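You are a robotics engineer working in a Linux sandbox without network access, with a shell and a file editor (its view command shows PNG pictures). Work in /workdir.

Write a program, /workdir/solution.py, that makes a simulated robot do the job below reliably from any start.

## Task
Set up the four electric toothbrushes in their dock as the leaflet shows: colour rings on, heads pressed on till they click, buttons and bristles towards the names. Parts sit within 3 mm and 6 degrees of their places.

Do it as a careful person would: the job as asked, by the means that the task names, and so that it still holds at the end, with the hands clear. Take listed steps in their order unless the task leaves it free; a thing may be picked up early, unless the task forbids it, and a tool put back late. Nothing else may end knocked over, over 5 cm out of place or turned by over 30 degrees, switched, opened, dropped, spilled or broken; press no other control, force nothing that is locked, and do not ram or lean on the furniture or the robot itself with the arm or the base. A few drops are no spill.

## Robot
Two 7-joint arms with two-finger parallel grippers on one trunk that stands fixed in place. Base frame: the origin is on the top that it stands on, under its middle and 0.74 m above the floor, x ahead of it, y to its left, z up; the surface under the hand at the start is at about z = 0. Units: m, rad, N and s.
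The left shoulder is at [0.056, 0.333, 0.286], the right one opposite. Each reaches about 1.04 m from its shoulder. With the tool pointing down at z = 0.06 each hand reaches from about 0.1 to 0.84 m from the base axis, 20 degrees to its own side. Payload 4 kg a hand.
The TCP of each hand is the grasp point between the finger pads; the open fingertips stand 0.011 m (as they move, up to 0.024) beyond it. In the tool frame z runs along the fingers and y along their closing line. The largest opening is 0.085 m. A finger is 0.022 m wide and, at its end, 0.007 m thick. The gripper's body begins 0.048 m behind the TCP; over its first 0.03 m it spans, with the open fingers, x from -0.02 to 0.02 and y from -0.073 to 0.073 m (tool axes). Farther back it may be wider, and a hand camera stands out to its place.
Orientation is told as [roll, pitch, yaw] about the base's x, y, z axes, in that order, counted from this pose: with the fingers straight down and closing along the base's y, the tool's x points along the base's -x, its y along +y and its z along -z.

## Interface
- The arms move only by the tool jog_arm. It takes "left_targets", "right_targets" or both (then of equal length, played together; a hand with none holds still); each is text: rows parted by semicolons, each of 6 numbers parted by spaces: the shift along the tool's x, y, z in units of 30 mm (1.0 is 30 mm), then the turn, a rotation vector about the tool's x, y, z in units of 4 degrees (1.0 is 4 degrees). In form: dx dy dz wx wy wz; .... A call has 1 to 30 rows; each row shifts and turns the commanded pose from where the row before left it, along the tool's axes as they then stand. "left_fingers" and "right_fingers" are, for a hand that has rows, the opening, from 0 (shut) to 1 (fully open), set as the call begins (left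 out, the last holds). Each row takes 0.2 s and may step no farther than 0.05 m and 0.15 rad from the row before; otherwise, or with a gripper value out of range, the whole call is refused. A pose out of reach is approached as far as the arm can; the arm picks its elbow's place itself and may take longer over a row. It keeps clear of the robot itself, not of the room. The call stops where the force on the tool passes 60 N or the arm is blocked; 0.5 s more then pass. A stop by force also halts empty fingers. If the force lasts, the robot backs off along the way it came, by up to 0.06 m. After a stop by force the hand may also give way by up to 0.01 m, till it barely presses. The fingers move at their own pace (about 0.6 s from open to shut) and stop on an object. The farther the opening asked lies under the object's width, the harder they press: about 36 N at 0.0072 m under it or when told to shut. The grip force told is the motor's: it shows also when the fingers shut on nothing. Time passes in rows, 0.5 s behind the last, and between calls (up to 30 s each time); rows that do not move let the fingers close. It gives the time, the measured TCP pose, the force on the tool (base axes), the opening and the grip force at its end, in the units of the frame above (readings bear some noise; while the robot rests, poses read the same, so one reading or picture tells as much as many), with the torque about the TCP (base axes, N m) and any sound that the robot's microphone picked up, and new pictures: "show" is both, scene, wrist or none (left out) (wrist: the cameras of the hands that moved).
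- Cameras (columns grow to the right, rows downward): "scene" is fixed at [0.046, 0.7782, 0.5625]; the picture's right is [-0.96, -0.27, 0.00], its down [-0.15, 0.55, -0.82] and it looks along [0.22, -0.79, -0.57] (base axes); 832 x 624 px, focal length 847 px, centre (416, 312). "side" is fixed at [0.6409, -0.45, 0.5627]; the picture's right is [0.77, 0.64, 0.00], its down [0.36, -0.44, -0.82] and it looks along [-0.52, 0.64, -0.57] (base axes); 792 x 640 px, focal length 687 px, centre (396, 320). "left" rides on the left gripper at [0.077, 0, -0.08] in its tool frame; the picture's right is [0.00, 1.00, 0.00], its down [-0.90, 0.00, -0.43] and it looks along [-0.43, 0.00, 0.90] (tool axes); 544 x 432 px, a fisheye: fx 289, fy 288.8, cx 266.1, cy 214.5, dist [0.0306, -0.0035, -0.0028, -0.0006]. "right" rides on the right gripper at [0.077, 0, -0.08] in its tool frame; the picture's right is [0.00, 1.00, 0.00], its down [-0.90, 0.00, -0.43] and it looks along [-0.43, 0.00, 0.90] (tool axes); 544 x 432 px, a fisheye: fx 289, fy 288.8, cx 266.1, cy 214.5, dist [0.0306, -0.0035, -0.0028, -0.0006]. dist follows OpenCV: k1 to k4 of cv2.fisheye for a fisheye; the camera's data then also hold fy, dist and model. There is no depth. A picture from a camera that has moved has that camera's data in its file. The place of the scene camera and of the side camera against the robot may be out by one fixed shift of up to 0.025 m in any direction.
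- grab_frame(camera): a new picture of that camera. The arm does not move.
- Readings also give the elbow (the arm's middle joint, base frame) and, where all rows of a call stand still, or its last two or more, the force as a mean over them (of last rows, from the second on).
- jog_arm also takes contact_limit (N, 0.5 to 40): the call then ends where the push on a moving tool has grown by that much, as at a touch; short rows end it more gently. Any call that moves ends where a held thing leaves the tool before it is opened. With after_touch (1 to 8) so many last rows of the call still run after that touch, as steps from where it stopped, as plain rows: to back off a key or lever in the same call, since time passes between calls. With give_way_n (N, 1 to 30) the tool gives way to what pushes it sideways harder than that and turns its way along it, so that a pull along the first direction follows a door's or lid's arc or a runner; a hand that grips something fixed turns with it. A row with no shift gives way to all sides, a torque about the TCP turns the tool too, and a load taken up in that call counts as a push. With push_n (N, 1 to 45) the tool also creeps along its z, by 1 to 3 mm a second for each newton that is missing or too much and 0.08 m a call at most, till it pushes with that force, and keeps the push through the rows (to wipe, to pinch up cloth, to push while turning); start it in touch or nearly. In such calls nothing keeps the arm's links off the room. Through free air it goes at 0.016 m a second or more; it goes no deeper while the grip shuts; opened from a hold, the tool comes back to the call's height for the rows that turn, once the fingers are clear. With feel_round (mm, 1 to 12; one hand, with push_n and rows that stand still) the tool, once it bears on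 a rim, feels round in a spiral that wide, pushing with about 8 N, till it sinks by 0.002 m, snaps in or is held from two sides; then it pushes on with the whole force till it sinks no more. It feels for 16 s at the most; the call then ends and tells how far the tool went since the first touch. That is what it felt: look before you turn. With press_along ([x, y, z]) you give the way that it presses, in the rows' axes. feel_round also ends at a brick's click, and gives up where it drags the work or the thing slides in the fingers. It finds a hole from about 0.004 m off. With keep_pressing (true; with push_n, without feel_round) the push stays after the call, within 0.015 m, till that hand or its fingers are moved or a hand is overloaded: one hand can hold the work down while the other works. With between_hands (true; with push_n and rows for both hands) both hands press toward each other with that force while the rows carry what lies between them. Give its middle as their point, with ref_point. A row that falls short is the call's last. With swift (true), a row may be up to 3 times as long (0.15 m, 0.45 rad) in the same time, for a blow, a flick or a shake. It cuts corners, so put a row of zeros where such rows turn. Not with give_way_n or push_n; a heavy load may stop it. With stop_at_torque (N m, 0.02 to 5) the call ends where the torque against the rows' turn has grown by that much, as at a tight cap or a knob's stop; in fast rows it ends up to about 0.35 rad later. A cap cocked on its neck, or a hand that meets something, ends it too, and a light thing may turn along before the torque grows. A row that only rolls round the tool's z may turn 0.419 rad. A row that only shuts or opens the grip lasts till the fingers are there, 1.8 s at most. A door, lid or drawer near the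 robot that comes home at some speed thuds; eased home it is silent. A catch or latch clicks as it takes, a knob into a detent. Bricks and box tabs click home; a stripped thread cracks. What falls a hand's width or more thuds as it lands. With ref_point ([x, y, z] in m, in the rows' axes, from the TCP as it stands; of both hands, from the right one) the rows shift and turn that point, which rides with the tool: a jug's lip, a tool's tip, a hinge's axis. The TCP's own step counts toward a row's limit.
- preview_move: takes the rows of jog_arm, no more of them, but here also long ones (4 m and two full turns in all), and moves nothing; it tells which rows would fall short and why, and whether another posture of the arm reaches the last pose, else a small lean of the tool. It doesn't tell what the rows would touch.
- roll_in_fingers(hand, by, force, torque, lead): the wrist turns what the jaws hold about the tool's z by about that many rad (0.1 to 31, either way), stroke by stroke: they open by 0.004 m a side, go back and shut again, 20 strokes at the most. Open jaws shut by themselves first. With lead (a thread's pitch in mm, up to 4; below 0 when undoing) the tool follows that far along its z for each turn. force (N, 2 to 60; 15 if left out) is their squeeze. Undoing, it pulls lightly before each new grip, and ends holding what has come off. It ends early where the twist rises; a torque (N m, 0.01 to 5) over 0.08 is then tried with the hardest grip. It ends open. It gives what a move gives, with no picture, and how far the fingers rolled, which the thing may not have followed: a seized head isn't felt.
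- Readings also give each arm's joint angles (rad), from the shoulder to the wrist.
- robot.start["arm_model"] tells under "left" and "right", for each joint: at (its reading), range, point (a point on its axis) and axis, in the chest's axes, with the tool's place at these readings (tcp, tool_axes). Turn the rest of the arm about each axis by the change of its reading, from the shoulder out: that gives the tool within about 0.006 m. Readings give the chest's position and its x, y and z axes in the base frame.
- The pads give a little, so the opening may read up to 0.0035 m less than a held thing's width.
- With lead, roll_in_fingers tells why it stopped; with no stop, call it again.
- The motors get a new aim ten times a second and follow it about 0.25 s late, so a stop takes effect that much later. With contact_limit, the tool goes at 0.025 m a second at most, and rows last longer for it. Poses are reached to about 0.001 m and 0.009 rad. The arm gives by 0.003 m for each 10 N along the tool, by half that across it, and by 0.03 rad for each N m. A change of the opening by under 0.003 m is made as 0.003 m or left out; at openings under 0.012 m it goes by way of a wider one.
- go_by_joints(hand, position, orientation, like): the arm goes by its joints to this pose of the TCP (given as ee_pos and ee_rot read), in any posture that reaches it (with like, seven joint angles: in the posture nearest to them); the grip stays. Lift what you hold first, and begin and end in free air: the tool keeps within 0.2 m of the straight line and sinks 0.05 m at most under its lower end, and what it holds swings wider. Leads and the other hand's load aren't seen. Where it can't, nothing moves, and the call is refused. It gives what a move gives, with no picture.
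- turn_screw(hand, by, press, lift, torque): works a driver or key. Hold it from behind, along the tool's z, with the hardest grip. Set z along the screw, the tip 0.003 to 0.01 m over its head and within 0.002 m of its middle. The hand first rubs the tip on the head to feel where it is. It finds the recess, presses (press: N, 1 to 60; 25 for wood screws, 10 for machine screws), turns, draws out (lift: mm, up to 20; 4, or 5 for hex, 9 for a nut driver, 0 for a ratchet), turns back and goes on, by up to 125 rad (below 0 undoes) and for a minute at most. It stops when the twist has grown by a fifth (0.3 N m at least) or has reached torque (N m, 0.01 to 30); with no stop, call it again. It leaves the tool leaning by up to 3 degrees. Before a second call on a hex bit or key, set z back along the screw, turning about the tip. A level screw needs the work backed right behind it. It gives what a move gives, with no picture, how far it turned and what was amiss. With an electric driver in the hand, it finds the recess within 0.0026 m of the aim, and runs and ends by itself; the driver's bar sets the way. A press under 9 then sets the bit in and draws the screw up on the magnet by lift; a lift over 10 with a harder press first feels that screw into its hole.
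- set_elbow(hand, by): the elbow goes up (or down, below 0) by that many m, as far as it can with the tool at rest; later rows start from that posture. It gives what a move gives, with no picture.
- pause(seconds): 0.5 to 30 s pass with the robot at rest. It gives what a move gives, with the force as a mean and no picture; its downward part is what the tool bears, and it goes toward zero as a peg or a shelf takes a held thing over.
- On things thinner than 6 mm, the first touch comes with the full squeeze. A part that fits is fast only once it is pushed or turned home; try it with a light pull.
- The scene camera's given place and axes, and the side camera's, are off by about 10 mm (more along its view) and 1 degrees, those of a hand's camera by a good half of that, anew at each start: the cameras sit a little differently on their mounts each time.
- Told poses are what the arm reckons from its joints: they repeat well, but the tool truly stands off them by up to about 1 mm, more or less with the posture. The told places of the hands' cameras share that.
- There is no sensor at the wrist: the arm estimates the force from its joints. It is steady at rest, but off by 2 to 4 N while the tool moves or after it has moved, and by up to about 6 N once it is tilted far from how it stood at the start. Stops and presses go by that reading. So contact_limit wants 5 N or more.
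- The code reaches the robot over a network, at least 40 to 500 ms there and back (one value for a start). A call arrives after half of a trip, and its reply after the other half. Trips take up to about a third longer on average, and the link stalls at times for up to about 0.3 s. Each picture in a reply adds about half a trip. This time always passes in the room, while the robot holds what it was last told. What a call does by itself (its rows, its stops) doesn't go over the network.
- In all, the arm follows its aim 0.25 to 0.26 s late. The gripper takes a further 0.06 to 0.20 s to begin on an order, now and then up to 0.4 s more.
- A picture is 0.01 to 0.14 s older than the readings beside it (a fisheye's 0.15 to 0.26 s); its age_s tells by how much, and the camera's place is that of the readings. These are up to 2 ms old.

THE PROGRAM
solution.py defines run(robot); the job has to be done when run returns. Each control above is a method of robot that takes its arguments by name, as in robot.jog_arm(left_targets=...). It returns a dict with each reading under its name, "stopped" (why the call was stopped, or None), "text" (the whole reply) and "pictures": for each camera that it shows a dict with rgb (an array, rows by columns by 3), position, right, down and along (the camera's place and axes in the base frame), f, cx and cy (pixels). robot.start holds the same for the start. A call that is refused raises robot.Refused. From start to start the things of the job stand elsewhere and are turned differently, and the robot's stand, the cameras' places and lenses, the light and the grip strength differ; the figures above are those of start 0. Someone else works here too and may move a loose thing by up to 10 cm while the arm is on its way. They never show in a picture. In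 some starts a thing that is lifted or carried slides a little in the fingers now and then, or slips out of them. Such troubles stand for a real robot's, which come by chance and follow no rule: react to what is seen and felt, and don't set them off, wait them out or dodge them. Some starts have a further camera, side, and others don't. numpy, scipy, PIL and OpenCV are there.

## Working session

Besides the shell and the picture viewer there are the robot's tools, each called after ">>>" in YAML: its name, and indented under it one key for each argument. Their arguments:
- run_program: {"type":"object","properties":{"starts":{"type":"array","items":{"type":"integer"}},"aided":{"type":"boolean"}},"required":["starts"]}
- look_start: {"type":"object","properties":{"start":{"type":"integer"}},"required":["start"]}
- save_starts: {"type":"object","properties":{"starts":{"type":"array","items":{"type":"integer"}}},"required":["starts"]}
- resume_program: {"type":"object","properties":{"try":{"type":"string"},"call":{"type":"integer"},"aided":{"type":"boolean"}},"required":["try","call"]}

Start 0 reads:
t: 0.0
left_ee_pos: [0.425, 0.3392, 0.2621]
left_ee_rot: [0.0, -0.002, 0.0]
left_force: [0.0, 0.0, 0.0]
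left_torque: [0.0, 0.0, 0.0]
left_width: 0.0852
left_grasp_force: 0.0
left_joint angles: [-0.949, 0.497, -1.344, 1.777, 0.506, 1.279, 2.62]
left_elbow: [0.1651, 0.4949, 0.6591]
right_ee_pos: [0.3759, -0.0127, 0.2553]
right_ee_rot: [0.0, 0.0, 0.0]
right_force: [0.0, 0.0, 0.0]
right_torque: [0.0, 0.0, 0.0]
right_width: 0.0852
right_grasp_force: 0.1
right_joint angles: [0.749, 0.377, -0.051, 1.559, 0.021, 1.206, 2.339]
right_elbow: [0.177, -0.2288, 0.677]
chest position: [-0.0001, 0.0, 0.2858]
chest axes: [[1.0, 0.0, 0.0], [0.0, 1.0, 0.0], [0.0, 0.0, 1.0]]
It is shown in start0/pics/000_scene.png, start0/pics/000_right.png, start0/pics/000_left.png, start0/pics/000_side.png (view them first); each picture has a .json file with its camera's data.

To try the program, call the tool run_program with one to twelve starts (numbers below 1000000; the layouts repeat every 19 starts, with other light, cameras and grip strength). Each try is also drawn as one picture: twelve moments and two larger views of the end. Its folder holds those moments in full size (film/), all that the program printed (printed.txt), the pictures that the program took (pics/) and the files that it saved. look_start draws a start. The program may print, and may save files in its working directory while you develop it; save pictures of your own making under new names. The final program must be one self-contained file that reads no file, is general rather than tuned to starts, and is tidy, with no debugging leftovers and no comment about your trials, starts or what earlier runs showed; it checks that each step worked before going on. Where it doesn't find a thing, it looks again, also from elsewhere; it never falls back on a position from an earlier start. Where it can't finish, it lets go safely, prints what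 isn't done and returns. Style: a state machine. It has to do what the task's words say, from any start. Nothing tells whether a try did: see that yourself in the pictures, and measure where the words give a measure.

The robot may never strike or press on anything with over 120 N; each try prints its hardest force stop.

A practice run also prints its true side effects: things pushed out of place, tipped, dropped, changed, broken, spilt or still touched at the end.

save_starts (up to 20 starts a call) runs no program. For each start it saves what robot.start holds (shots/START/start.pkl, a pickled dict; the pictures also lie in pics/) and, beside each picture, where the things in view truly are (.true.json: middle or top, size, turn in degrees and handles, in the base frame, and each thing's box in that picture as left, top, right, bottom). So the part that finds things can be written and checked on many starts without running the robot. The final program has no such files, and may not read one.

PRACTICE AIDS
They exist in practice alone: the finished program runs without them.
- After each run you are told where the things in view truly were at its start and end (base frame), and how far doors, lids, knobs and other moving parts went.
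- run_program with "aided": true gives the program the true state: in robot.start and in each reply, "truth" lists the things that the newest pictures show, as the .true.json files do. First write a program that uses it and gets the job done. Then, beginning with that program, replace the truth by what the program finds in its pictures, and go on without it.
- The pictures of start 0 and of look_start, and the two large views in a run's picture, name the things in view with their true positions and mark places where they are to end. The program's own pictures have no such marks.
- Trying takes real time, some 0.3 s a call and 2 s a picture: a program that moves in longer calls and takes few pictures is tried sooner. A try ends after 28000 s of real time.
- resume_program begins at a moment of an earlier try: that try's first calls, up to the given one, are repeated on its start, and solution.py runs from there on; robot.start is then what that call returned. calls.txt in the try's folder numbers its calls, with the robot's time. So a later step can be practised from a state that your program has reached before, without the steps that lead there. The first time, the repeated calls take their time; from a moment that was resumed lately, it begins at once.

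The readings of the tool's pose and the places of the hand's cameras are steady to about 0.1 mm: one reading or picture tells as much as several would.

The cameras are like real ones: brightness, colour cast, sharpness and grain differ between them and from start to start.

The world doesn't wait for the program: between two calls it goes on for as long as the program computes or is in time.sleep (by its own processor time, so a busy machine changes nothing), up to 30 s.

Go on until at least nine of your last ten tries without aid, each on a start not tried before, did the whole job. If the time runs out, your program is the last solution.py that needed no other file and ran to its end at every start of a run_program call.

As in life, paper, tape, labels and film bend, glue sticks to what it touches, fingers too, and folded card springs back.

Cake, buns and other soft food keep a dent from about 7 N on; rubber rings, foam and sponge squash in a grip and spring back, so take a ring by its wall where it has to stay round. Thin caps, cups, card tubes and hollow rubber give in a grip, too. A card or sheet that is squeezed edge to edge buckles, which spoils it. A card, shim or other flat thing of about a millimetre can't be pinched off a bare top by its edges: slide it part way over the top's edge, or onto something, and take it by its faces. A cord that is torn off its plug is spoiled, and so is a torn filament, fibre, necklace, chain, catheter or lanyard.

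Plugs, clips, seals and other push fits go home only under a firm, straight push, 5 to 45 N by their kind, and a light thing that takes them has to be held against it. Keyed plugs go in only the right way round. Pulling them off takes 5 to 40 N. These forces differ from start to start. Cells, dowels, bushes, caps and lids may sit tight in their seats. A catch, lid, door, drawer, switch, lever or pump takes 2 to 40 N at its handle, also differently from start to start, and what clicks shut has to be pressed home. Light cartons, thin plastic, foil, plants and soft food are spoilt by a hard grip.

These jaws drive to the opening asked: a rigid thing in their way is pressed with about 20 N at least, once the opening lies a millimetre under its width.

```bash
cd /workdir; ls -laR . | head -50; nproc; free -g; python3 -c "import cv2, scipy, numpy; print(cv2.__version__, scipy.__version__, numpy.__version__)"; python3 --version
```

```text
.:
total 16
drwxr-xr-x  4 agent agent 4096 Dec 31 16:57 .
drwxr-xr-x 22 root  root  4096 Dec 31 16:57 ..
drwxr-xr-x  2 agent agent 4096 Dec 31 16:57 pics
drwxr-xr-x  3 agent agent 4096 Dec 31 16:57 start0

./pics:
total 8
drwxr-xr-x 2 agent agent 4096 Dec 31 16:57 .
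drwxr-xr-x 4 agent agent 4096 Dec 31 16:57 ..

./start0:
total 12
drwxr-xr-x 3 agent agent 4096 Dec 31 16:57 .
drwxr-xr-x 4 agent agent 4096 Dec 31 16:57 ..
drwxr-xr-x 2 agent agent 4096 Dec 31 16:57 pics

./start0/pics:
total 2120
drwxr-xr-x 2 agent agent   4096 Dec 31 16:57 .
drwxr-xr-x 3 agent agent   4096 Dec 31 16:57 ..
-rw-r--r-- 1 agent agent    272 Jan  1  1970 000_left.json
-rw-r--r-- 1 agent agent 344507 Jan  1  1970 000_left.png
-rw-r--r-- 1 agent agent    275 Jan  1  1970 000_right.json
-rw-r--r-- 1 agent agent 326120 Jan  1  1970 000_right.png
-rw-r--r-- 1 agent agent    197 Jan  1  1970 000_scene.json
-rw-r--r-- 1 agent agent 751493 Jan  1  1970 000_scene.png
-rw-r--r-- 1 agent agent    194 Jan  1  1970 000_side.json
-rw-r--r-- 1 agent agent 715511 Jan  1  1970 000_side.png
2
               total        used        free      shared  buff/cache   available
Mem:               3           0           3           0           0           3
Swap:              0           0           0
4.12.0 1.16.1 2.3.5
Python 3.13.15
```

View /workdir/start0/pics/000_scene.png

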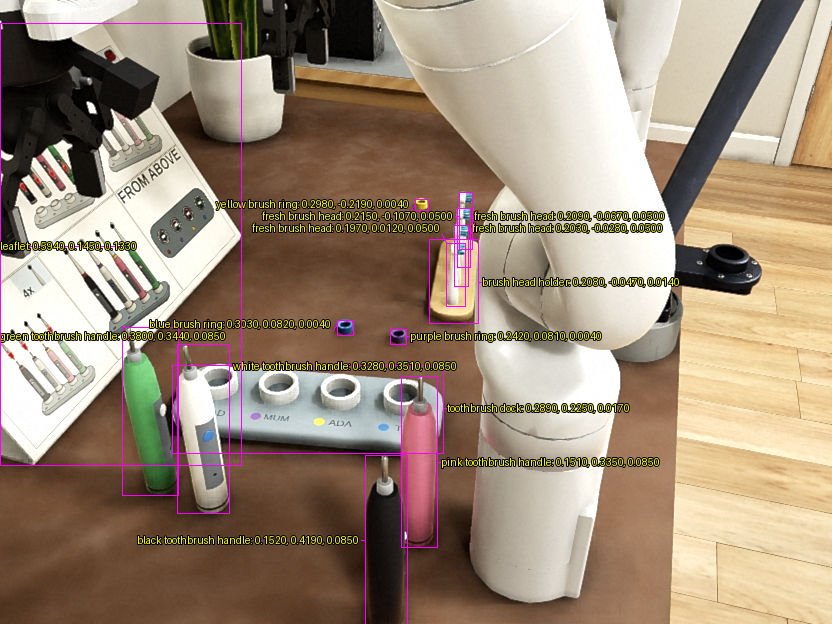

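View /workdir/start0/pics/000_right.png

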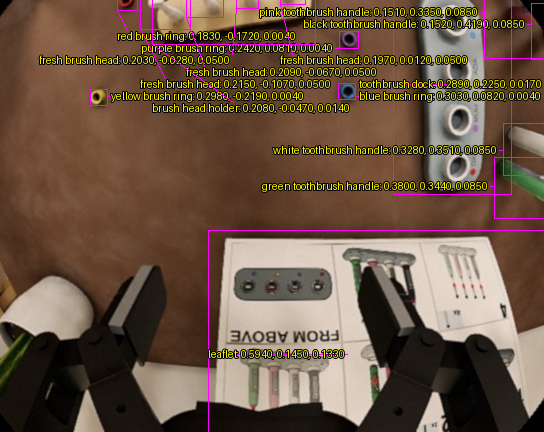

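View /workdir/start0/pics/000_left.png

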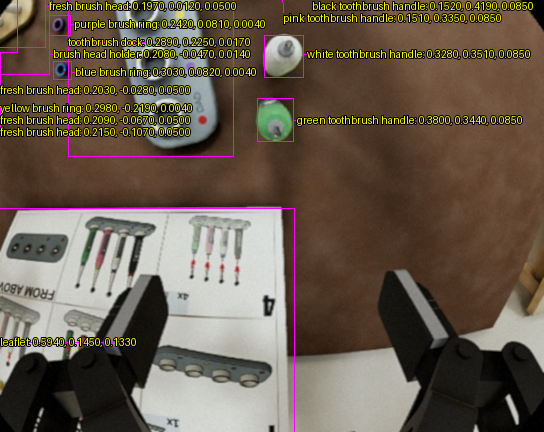

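View /workdir/start0/pics/000_side.png

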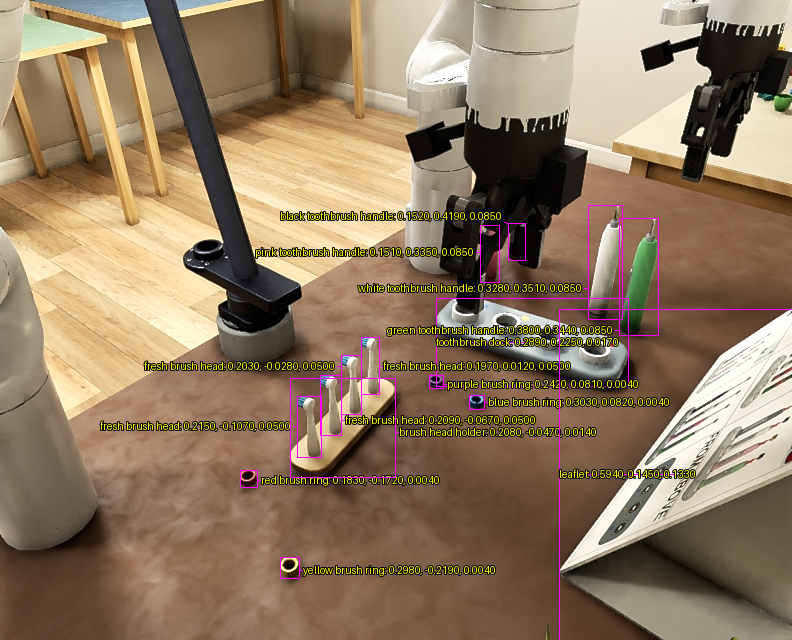

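>>> save_starts:
  starts: [0,1,2,3,4,5,6,7,8,9,10,11,12,13,14,15,16,17,18]

```text
shots/0: start.pkl, pics/000_scene.true.json, pics/000_right.true.json, pics/000_left.true.json, pics/000_side.true.json
shots/1: start.pkl, pics/000_scene.true.json, pics/000_right.true.json, pics/000_left.true.json, pics/000_side.true.json
shots/2: start.pkl, pics/000_scene.true.json, pics/000_right.true.json, pics/000_left.true.json, pics/000_side.true.json
shots/3: start.pkl, pics/000_scene.true.json, pics/000_right.true.json, pics/000_left.true.json, pics/000_side.true.json
shots/4: start.pkl, pics/000_scene.true.json, pics/000_right.true.json, pics/000_left.true.json, pics/000_side.true.json
shots/5: start.pkl, pics/000_scene.true.json, pics/000_right.true.json, pics/000_left.true.json, pics/000_side.true.json
shots/6: start.pkl, pics/000_scene.true.json, pics/000_right.true.json, pics/000_left.true.json, pics/000_side.true.json
shots/7: start.pkl, pics/000_scene.true.json, pics/000_right.true.json, pics/000_left.true.json, pics/000_side.true.json
shots/8: start.pkl, pics/000_scene.true.json, pics/000_right.true.json, pics/000_left.true.json, pics/000_side.true.json
shots/9: start.pkl, pics/000_scene.true.json, pics/000_right.true.json, pics/000_left.true.json, pics/000_side.true.json
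shots/10: start.pkl, pics/000_scene.true.json, pics/000_right.true.json, pics/000_left.true.json, pics/000_side.true.json
shots/11: start.pkl, pics/000_scene.true.json, pics/000_right.true.json, pics/000_left.true.json, pics/000_side.true.json
shots/12: start.pkl, pics/000_scene.true.json, pics/000_right.true.json, pics/000_left.true.json, pics/000_side.true.json
shots/13: start.pkl, pics/000_scene.true.json, pics/000_right.true.json, pics/000_left.true.json, pics/000_side.true.json
shots/14: start.pkl, pics/000_scene.true.json, pics/000_right.true.json, pics/000_left.true.json, pics/000_side.true.json
shots/15: start.pkl, pics/000_scene.true.json, pics/000_right.true.json, pics/000_left.true.json, pics/000_side.true.json
shots/16: start.pkl, pics/000_scene.true.json, pics/000_right.true.json, pics/000_left.true.json, pics/000_side.true.json
shots/17: start.pkl, pics/000_scene.true.json, pics/000_right.true.json, pics/000_left.true.json, pics/000_side.true.json
shots/18: start.pkl, pics/000_scene.true.json, pics/000_right.true.json, pics/000_left.true.json, pics/000_side.true.json
```

```bash
cd /workdir; cat start0/pics/*.json; ls -R shots | head -40
```

```text
{"position": [0.3479, 0.339, 0.3414], "right": [-0.0017, 1.0, -0.001], "down": [0.9026, 0.0019, 0.4304], "along": [0.4304, -0.0001, -0.9026], "f": 289.0, "cx": 266.1, "cy": 214.5, "fy": 288.8, "dist": [0.0306, -0.0035, -0.0028, -0.0006], "model": "fisheye", "age_s": 0.21}{"position": [0.2996, -0.0119, 0.3354], "right": [-0.0016, 1.0, -0.0016], "down": [0.9033, 0.002, 0.4289], "along": [0.4289, -0.0007, -0.9033], "f": 289.0, "cx": 266.1, "cy": 214.5, "fy": 288.8, "dist": [0.0306, -0.0035, -0.0028, -0.0006], "model": "fisheye", "age_s": 0.245}{"position": [0.046, 0.7782, 0.5625], "right": [-0.9627, -0.2707, 0.0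], "down": [-0.1548, 0.5506, -0.8203], "along": [0.2221, -0.7896, -0.572], "f": 847.3, "cx": 416.0, "cy": 312.0, "age_s": 0.021}{"position": [0.6409, -0.45, 0.5627], "right": [0.7719, 0.6358, 0.0], "down": [0.3611, -0.4384, -0.823], "along": [-0.5232, 0.6353, -0.568], "f": 687.0, "cx": 396.0, "cy": 320.0, "age_s": 0.041}shots:
0
1
10
11
12
13
14
15
16
17
18
2
3
4
5
6
7
8
9

shots/0:
pics
start.pkl

shots/0/pics:
000_left.json
000_left.png
000_left.true.json
000_right.json
000_right.png
000_right.true.json
000_scene.json
000_scene.png
000_scene.true.json
000_side.json
000_side.png
000_side.true.json

shots/1:
```

```bash
cd /workdir; cat shots/0/pics/000_scene.true.json; echo; python3 -c "
import pickle
s=pickle.load(open('shots/0/start.pkl','rb'))
for k,v in s.items():
    if k=='pictures':
        for c,p in v.items(): print(c,{a:(b if a!='rgb' else b.shape) for a,b in p.items()})
    else: print(k,repr(v))
"
```

```text
{"time_s": 0.0, "things": [{"name": "toothbrush dock", "centre": [0.289, 0.225, 0.017], "size": [0.255, 0.09, 0.034], "yaw": -171.0, "tilt": 0, "foot_top_z": [0.0, 0.034], "box": [172, 365, 443, 453]}, {"name": "black toothbrush handle", "centre": [0.152, 0.419, 0.085], "size": [0.027, 0.027, 0.17], "yaw": -41.0, "tilt": 0, "foot_top_z": [0.0, 0.17], "box": [365, 455, 407, 624]}, {"name": "red brush ring", "centre": [0.183, -0.172, 0.004], "size": [0.018, 0.017, 0.008], "yaw": 162.0, "tilt": 0, "foot_top_z": [0.0, 0.008]}, {"name": "white toothbrush handle", "centre": [0.328, 0.351, 0.085], "size": [0.027, 0.027, 0.17], "yaw": -123.0, "tilt": 0, "foot_top_z": [0.0, 0.17], "box": [177, 344, 229, 513]}, {"name": "purple brush ring", "centre": [0.242, 0.081, 0.004], "size": [0.018, 0.017, 0.008], "yaw": 161.0, "tilt": 0, "foot_top_z": [0.0, 0.008], "box":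 [390, 329, 406, 344]}, {"name": "pink toothbrush handle", "centre": [0.151, 0.335, 0.085], "size": [0.027, 0.027, 0.17], "yaw": -19.0, "tilt": 0, "foot_top_z": [0.0, 0.17], "box": [401, 376, 437, 547]}, {"name": "yellow brush ring", "centre": [0.298, -0.219, 0.004], "size": [0.018, 0.017, 0.008], "yaw": 1.0, "tilt": 0, "foot_top_z": [0.0, 0.008], "box": [415, 199, 428, 210]}, {"name": "green toothbrush handle", "centre": [0.38, 0.344, 0.085], "size": [0.027, 0.027, 0.17], "yaw": -80.0, "tilt": 0, "foot_top_z": [0.0, 0.17], "box": [122, 327, 178, 495]}, {"name": "blue brush ring", "centre": [0.303, 0.082, 0.004], "size": [0.018, 0.017, 0.008], "yaw": 50.0, "tilt": 0, "foot_top_z": [0.0, 0.008], "box": [337, 320, 353, 335]}, {"name": "fresh brush head", "centre": [0.197, 0.012, 0.05], "size": [0.014, 0.018, 0.077], "yaw": -81.0, "tilt": 0, "foot_top_z": [0.012, 0.089], "box": [446, 243, 465, 306]}, {"name": "fresh brush head", "centre": [0.203, -0.028, 0.05], "size": [0.014, 0.018, 0.077], "yaw": -81.0, "tilt": 0, "foot_top_z": [0.012, 0.089], "box": [454, 225, 468, 286]}, {"name": "fresh brush head", "centre": [0.209, -0.067, 0.05], "size": [0.014, 0.018, 0.077], "yaw": -81.0, "tilt": 0, "foot_top_z": [0.012, 0.089], "box": [457, 208, 470, 267]}, {"name": "fresh brush head", "centre": [0.215, -0.107, 0.05], "size": [0.014, 0.018, 0.077], "yaw": -81.0, "tilt": 0, "foot_top_z": [0.012, 0.089], "box": [459, 192, 472, 249]}, {"name": "brush head holder", "centre": [0.208, -0.047, 0.014], "size": [0.17, 0.05, 0.028], "yaw": -81.0, "tilt": 0, "foot_top_z": [0.0, 0.028], "box": [429, 239, 478, 323]}, {"name": "leaflet", "centre": [0.594, 0.145, 0.133], "size": [0.42, 0.193, 0.265], "yaw": -91.0, "tilt": 0, "foot_top_z": [0.0, 0.265], "box": [0, 23, 241, 465]}]}
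stopped None
text 't: 0.0\nleft_ee_pos: [0.425, 0.3392, 0.2621]\nleft_ee_rot: [0.0, -0.002, 0.0]\nleft_force: [0.0, 0.0, 0.0]\nleft_torque: [0.0, 0.0, 0.0]\nleft_width: 0.0852\nleft_grasp_force: 0.0\nleft_joint angles: [-0.949, 0.497, -1.344, 1.777, 0.506, 1.279, 2.62]\nleft_elbow: [0.1651, 0.4949, 0.6591]\nright_ee_pos: [0.3759, -0.0127, 0.2553]\nright_ee_rot: [0.0, 0.0, 0.0]\nright_force: [0.0, 0.0, 0.0]\nright_torque: [0.0, 0.0, 0.0]\nright_width: 0.0852\nright_grasp_force: 0.1\nright_joint angles: [0.749, 0.377, -0.051, 1.559, 0.021, 1.206, 2.339]\nright_elbow: [0.177, -0.2288, 0.677]\nchest position: [-0.0001, 0.0, 0.2858]\nchest axes: [[1.0, 0.0, 0.0], [0.0, 1.0, 0.0], [0.0, 0.0, 1.0]]'
t 0.0
left_ee_pos [0.425, 0.3392, 0.2621]
left_ee_rot [0.0, -0.002, 0.0]
left_force [0.0, 0.0, 0.0]
left_torque [0.0, 0.0, 0.0]
left_width 0.0852
left_grasp_force 0.0
left_joint angles [-0.949, 0.497, -1.344, 1.777, 0.506, 1.279, 2.62]
left_elbow [0.1651, 0.4949, 0.6591]
right_ee_pos [0.3759, -0.0127, 0.2553]
right_ee_rot [0.0, 0.0, 0.0]
right_force [0.0, 0.0, 0.0]
right_torque [0.0, 0.0, 0.0]
right_width 0.0852
right_grasp_force 0.1
right_joint angles [0.749, 0.377, -0.051, 1.559, 0.021, 1.206, 2.339]
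right_elbow [0.177, -0.2288, 0.677]
chest position [-0.0001, 0.0, 0.2858]
chest axes [[1.0, 0.0, 0.0], [0.0, 1.0, 0.0], [0.0, 0.0, 1.0]]
scene {'position': array([0.046 , 0.7782, 0.5625]), 'right': array([-0.9627, -0.2707,  0.    ]), 'down': array([-0.1548,  0.5506, -0.8203]), 'along': array([ 0.2221, -0.7896, -0.572 ]), 'f': 847.3, 'cx': 416.0, 'cy': 312.0, 'age_s': 0.021, 'rgb': (624, 832, 3)}
right {'position': array([ 0.2996, -0.0119,  0.3354]), 'right': array([-0.0016,  1.    , -0.0016]), 'down': array([0.9033, 0.002 , 0.4289]), 'along': array([ 4.289e-01, -7.000e-04, -9.033e-01]), 'f': 289.0, 'cx': 266.1, 'cy': 214.5, 'fy': 288.8, 'dist': array([ 0.0306, -0.0035, -0.0028, -0.0006]), 'model': 'fisheye', 'age_s': 0.245, 'rgb': (432, 544, 3)}
left {'position': array([0.3479, 0.339 , 0.3414]), 'right': array([-0.0017,  1.    , -0.001 ]), 'down': array([0.9026, 0.0019, 0.4304]), 'along': array([ 4.304e-01, -1.000e-04, -9.026e-01]), 'f': 289.0, 'cx': 266.1, 'cy': 214.5, 'fy': 288.8, 'dist': array([ 0.0306, -0.0035, -0.0028, -0.0006]), 'model': 'fisheye', 'age_s': 0.21, 'rgb': (432, 544, 3)}
side {'position': array([ 0.6409, -0.45  ,  0.5627]), 'right': array([0.7719, 0.6358, 0.    ]), 'down': array([ 0.3611, -0.4384, -0.823 ]), 'along': array([-0.5232,  0.6353, -0.568 ]), 'f': 687.0, 'cx': 396.0, 'cy': 320.0, 'age_s': 0.041, 'rgb': (640, 792, 3)}
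arm_model {'left': {'at': [-0.94928, 0.49742, -1.34338, 1.77727, 0.50702, 1.28002, 2.62026], 'range': [[-3.05433, 3.05433], [-2.19911, 2.19911], [-3.05433, 3.05433], [0.03491, 2.53073], [-3.05433, 3.05433], [-2.04204, 2.04204], [-3.05433, 3.05433]], 'point': [[0.06, 0.33, -0.1283], [0.0556, 0.3331, 0.0], [0.1089, 0.4185, 0.1849], [0.1654, 0.4948, 0.3728], [0.3366, 0.3901, 0.3162], [0.4245, 0.3394, 0.286], [0.4247, 0.3392, 0.1185]], 'axis': [[0.0, 0.0, -1.0], [-0.8129, 0.5823, 0.0], [0.2779, 0.388, 0.8788], [0.3153, 0.8273, -0.4649], [0.8311, -0.4772, -0.2855], [0.498, 0.8672, 0.0004], [0.0014, -0.0003, -1.0]], 'slides': [False, False, False, False, False, False, False], 'tcp': [0.4249, 0.3391, -0.0235], 'tool_axes': [[-1.0, -0.0001, -0.0014], [-0.0001, 1.0, -0.0003], [0.0014, -0.0003, -1.0]]}, 'right': {'at': [0.74927, 0.37734, -0.05044, 1.5591, 0.02007, 1.20585, 2.33839], 'range': [[-3.05433, 3.05433], [-2.19911, 2.19911], [-3.05433, 3.05433], [0.03491, 2.53073], [-3.05433, 3.05433], [-2.04204, 2.04204], [-3.05433, 3.05433]], 'point': [[0.06, -0.33, -0.1283], [0.0637, -0.3339, 0.0], [0.1248, -0.2858, 0.1956], [0.177, -0.2286, 0.3913], [0.3076, -0.084, 0.317], [0.3762, -0.0127, 0.2792], [0.376, -0.0126, 0.1117]], 'axis': [[0.0, 0.0, 1.0], [-0.6811, 0.7322, 0.0], [-0.2698, -0.2509, -0.9297], [-0.7145, 0.6994, 0.0186], [-0.6486, -0.6721, 0.3571], [-0.7196, 0.6943, -0.0002], [0.0001, 0.0004, 1.0]], 'slides': [False, False, False, False, False, False, False], 'tcp': [0.376, -0.0127, -0.0303], 'tool_axes': [[-1.0, -0.0001, 0.0001], [-0.0001, 1.0, -0.0004], [-0.0001, -0.0004, -1.0]]}}
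```

View /workdir/shots/0/pics/000_scene.png

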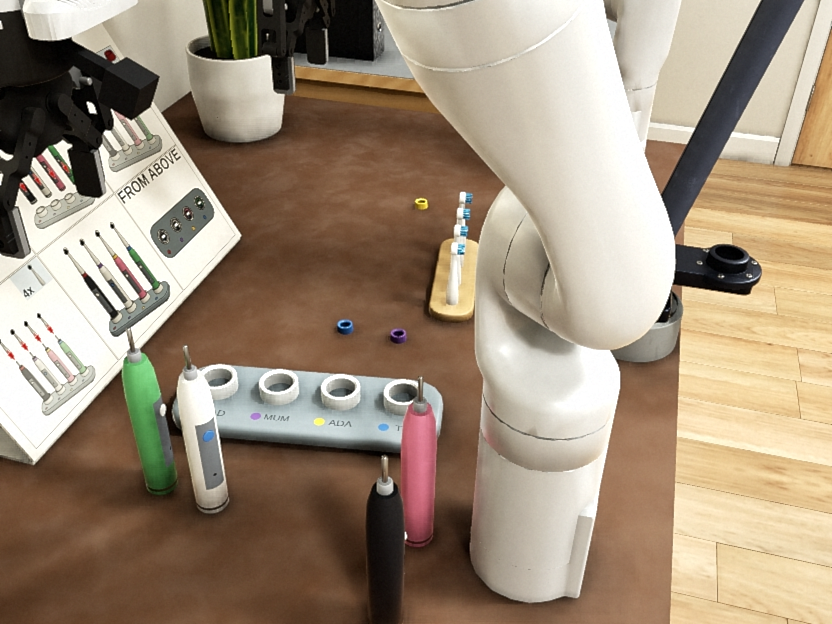

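```bash
cd /workdir; mkdir -p tmp; cat > tmp/mont.py <<'EOF'
import cv2, numpy as np, sys
def mont(files, cols, out, w=None):
    ims=[cv2.imread(f) if isinstance(f,str) else f for f in files]
    if w: ims=[cv2.resize(i,(w,int(i.shape[0]*w/i.shape[1])),interpolation=cv2.INTER_AREA if w<i.shape[1] else cv2.INTER_CUBIC) for i in ims]
    H=max(i.shape[0] for i in ims); W=max(i.shape[1] for i in ims)
    rows=(len(ims)+cols-1)//cols
    M=np.zeros((rows*H,cols*W,3),np.uint8)
    for k,i in enumerate(ims):
        M[(k//cols)*H:(k//cols)*H+i.shape[0],(k%cols)*W:(k%cols)*W+i.shape[1]]=i
    cv2.imwrite(out,M)
if __name__=='__main__':
    mont(sys.argv[4:],int(sys.argv[2]),sys.argv[1],int(sys.argv[3]) or None)
EOF
python3 tmp/mont.py tmp/m1.png 3 600 shots/{1,2,3,4,5,6,7,8,9}/pics/000_scene.png
python3 tmp/mont.py tmp/m2.png 3 600 shots/{10,11,12,13,14,15,16,17,18}/pics/000_scene.png
python3 - <<'EOF'
import json,glob,pickle
for s in range(19):
    T={}
    for f in glob.glob(f'shots/{s}/pics/*.true.json'):
        for t in json.load(open(f))['things']:
            T[(t['name'],tuple(t['centre']))]=t
    st=pickle.load(open(f'shots/{s}/start.pkl','rb'))
    print('START',s,st['left_ee_pos'],st['right_ee_pos'],st['chest position'],[c for c in st['pictures']], st['pictures']['scene']['position'])
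    if s<5:
      for k in sorted(T): print('   ',k[0],k[1],T[k]['yaw'],T[k]['size'],T[k]['tilt'])
EOF
```

```text
START 0 [0.425, 0.3392, 0.2621] [0.3759, -0.0127, 0.2553] [-0.0001, 0.0, 0.2858] ['scene', 'right', 'left', 'side'] [0.046  0.7782 0.5625]
    black toothbrush handle (0.152, 0.419, 0.085) -41.0 [0.027, 0.027, 0.17] 0
    blue brush ring (0.303, 0.082, 0.004) 50.0 [0.018, 0.017, 0.008] 0
    brush head holder (0.208, -0.047, 0.014) -81.0 [0.17, 0.05, 0.028] 0
    fresh brush head (0.197, 0.012, 0.05) -81.0 [0.014, 0.018, 0.077] 0
    fresh brush head (0.203, -0.028, 0.05) -81.0 [0.014, 0.018, 0.077] 0
    fresh brush head (0.209, -0.067, 0.05) -81.0 [0.014, 0.018, 0.077] 0
    fresh brush head (0.215, -0.107, 0.05) -81.0 [0.014, 0.018, 0.077] 0
    green toothbrush handle (0.38, 0.344, 0.085) -80.0 [0.027, 0.027, 0.17] 0
    leaflet (0.594, 0.145, 0.133) -91.0 [0.42, 0.193, 0.265] 0
    pink toothbrush handle (0.151, 0.335, 0.085) -19.0 [0.027, 0.027, 0.17] 0
    purple brush ring (0.242, 0.081, 0.004) 161.0 [0.018, 0.017, 0.008] 0
    red brush ring (0.183, -0.172, 0.004) 162.0 [0.018, 0.017, 0.008] 0
    toothbrush dock (0.289, 0.225, 0.017) -171.0 [0.255, 0.09, 0.034] 0
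    white toothbrush handle (0.328, 0.351, 0.085) -123.0 [0.027, 0.027, 0.17] 0
    yellow brush ring (0.298, -0.219, 0.004) 1.0 [0.018, 0.017, 0.008] 0
START 1 [0.4379, 0.1403, 0.3427] [0.5006, -0.2129, 0.2719] [0.0001, 0.0, 0.2858] ['scene', 'right', 'left', 'side'] [0.3868 0.5851 0.8786]
    black toothbrush handle (0.122, 0.25, 0.085) -93.0 [0.027, 0.027, 0.17] 0
    blue brush ring (0.171, 0.004, 0.004) -53.0 [0.018, 0.017, 0.008] 0
    brush head holder (0.235, -0.14, 0.014) -84.0 [0.17, 0.05, 0.028] 0
    fresh brush head (0.226, -0.08, 0.05) -84.0 [0.014, 0.018, 0.077] 0
    fresh brush head (0.231, -0.12, 0.05) -84.0 [0.014, 0.018, 0.077] 0
    fresh brush head (0.235, -0.16, 0.05) -84.0 [0.014, 0.018, 0.077] 0
    fresh brush head (0.239, -0.2, 0.05) -84.0 [0.014, 0.018, 0.077] 0
    green toothbrush handle (0.188, 0.407, 0.085) -72.0 [0.027, 0.027, 0.17] 0
    leaflet (0.534, 0.027, 0.133) -72.0 [0.42, 0.193, 0.265] 0
    pink toothbrush handle (0.206, 0.303, 0.085) -52.0 [0.027, 0.027, 0.17] 0
    purple brush ring (0.163, -0.034, 0.004) 107.0 [0.018, 0.017, 0.008] 0
    red brush ring (0.352, -0.232, 0.004) 35.0 [0.018, 0.017, 0.008] 0
    snake plant (0.645, -0.44, 0.25) -90.0 [0.168, 0.168, 0.5] 0
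    toothbrush dock (0.18, 0.149, 0.017) -171.0 [0.255, 0.09, 0.034] 0
    white toothbrush handle (0.279, 0.266, 0.085) -104.0 [0.027, 0.027, 0.17] 0
    yellow brush ring (0.151, -0.298, 0.004) 59.0 [0.018, 0.017, 0.008] 0
START 2 [0.5424, -0.0334, 0.2828] [0.3643, -0.5106, 0.3409] [0.0, 0.0, 0.2859] ['scene', 'right', 'left', 'side'] [ 0.6177 -0.9706  0.6262]
    black toothbrush handle (0.327, -0.13, 0.085) -29.0 [0.027, 0.027, 0.17] 0
    blue brush ring (0.469, -0.562, 0.004) -111.0 [0.018, 0.017, 0.008] 0
    brush head holder (0.527, -0.465, 0.014) -59.0 [0.17, 0.05, 0.028] 0
    fresh brush head (0.495, -0.414, 0.05) -59.0 [0.014, 0.018, 0.077] 0
    fresh brush head (0.515, -0.448, 0.05) -59.0 [0.014, 0.018, 0.077] 0
    fresh brush head (0.536, -0.483, 0.05) -59.0 [0.014, 0.018, 0.077] 0
    fresh brush head (0.556, -0.517, 0.05) -59.0 [0.014, 0.018, 0.077] 0
    green toothbrush handle (0.247, -0.04, 0.085) -73.0 [0.027, 0.027, 0.17] 0
    leaflet (0.604, -0.154, 0.133) -42.0 [0.42, 0.193, 0.265] 0
    pink toothbrush handle (0.257, -0.138, 0.085) 25.0 [0.027, 0.027, 0.17] 0
    purple brush ring (0.26, -0.313, 0.004) -149.0 [0.018, 0.017, 0.008] 0
    red brush ring (0.434, -0.241, 0.004) 143.0 [0.018, 0.017, 0.008] 0
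    toothbrush dock (0.35, -0.286, 0.017) -45.0 [0.255, 0.09, 0.034] 0
    white toothbrush handle (0.172, -0.132, 0.085) -83.0 [0.027, 0.027, 0.17] 0
    yellow brush ring (0.381, -0.539, 0.004) -177.0 [0.018, 0.017, 0.008] 0
START 3 [0.4285, 0.1665, 0.2612] [0.4696, -0.2737, 0.2623] [0.0001, 0.0, 0.2857] ['scene', 'right', 'left', 'side'] [0.2655 0.7486 0.5867]
    black toothbrush handle (0.158, 0.314, 0.085) -93.0 [0.027, 0.027, 0.17] 0
    blue brush ring (0.41, -0.357, 0.004) 147.0 [0.018, 0.017, 0.008] 0
    fresh brush head (0.162, -0.296, 0.05) -115.0 [0.014, 0.018, 0.077] 0
    fresh brush head (0.178, -0.26, 0.05) -115.0 [0.014, 0.018, 0.077] 0
    fresh brush head (0.195, -0.223, 0.05) -115.0 [0.014, 0.018, 0.077] 0
    fresh brush head (0.212, -0.187, 0.05) -115.0 [0.014, 0.018, 0.077] 0
    green toothbrush handle (0.223, 0.352, 0.085) -82.0 [0.027, 0.027, 0.17] 0
    leaflet (0.55, 0.005, 0.133) -103.0 [0.42, 0.193, 0.265] 0Traceback (most recent call last):
  File "<stdin>", line 10, in <module>
KeyError: 'yaw'
```

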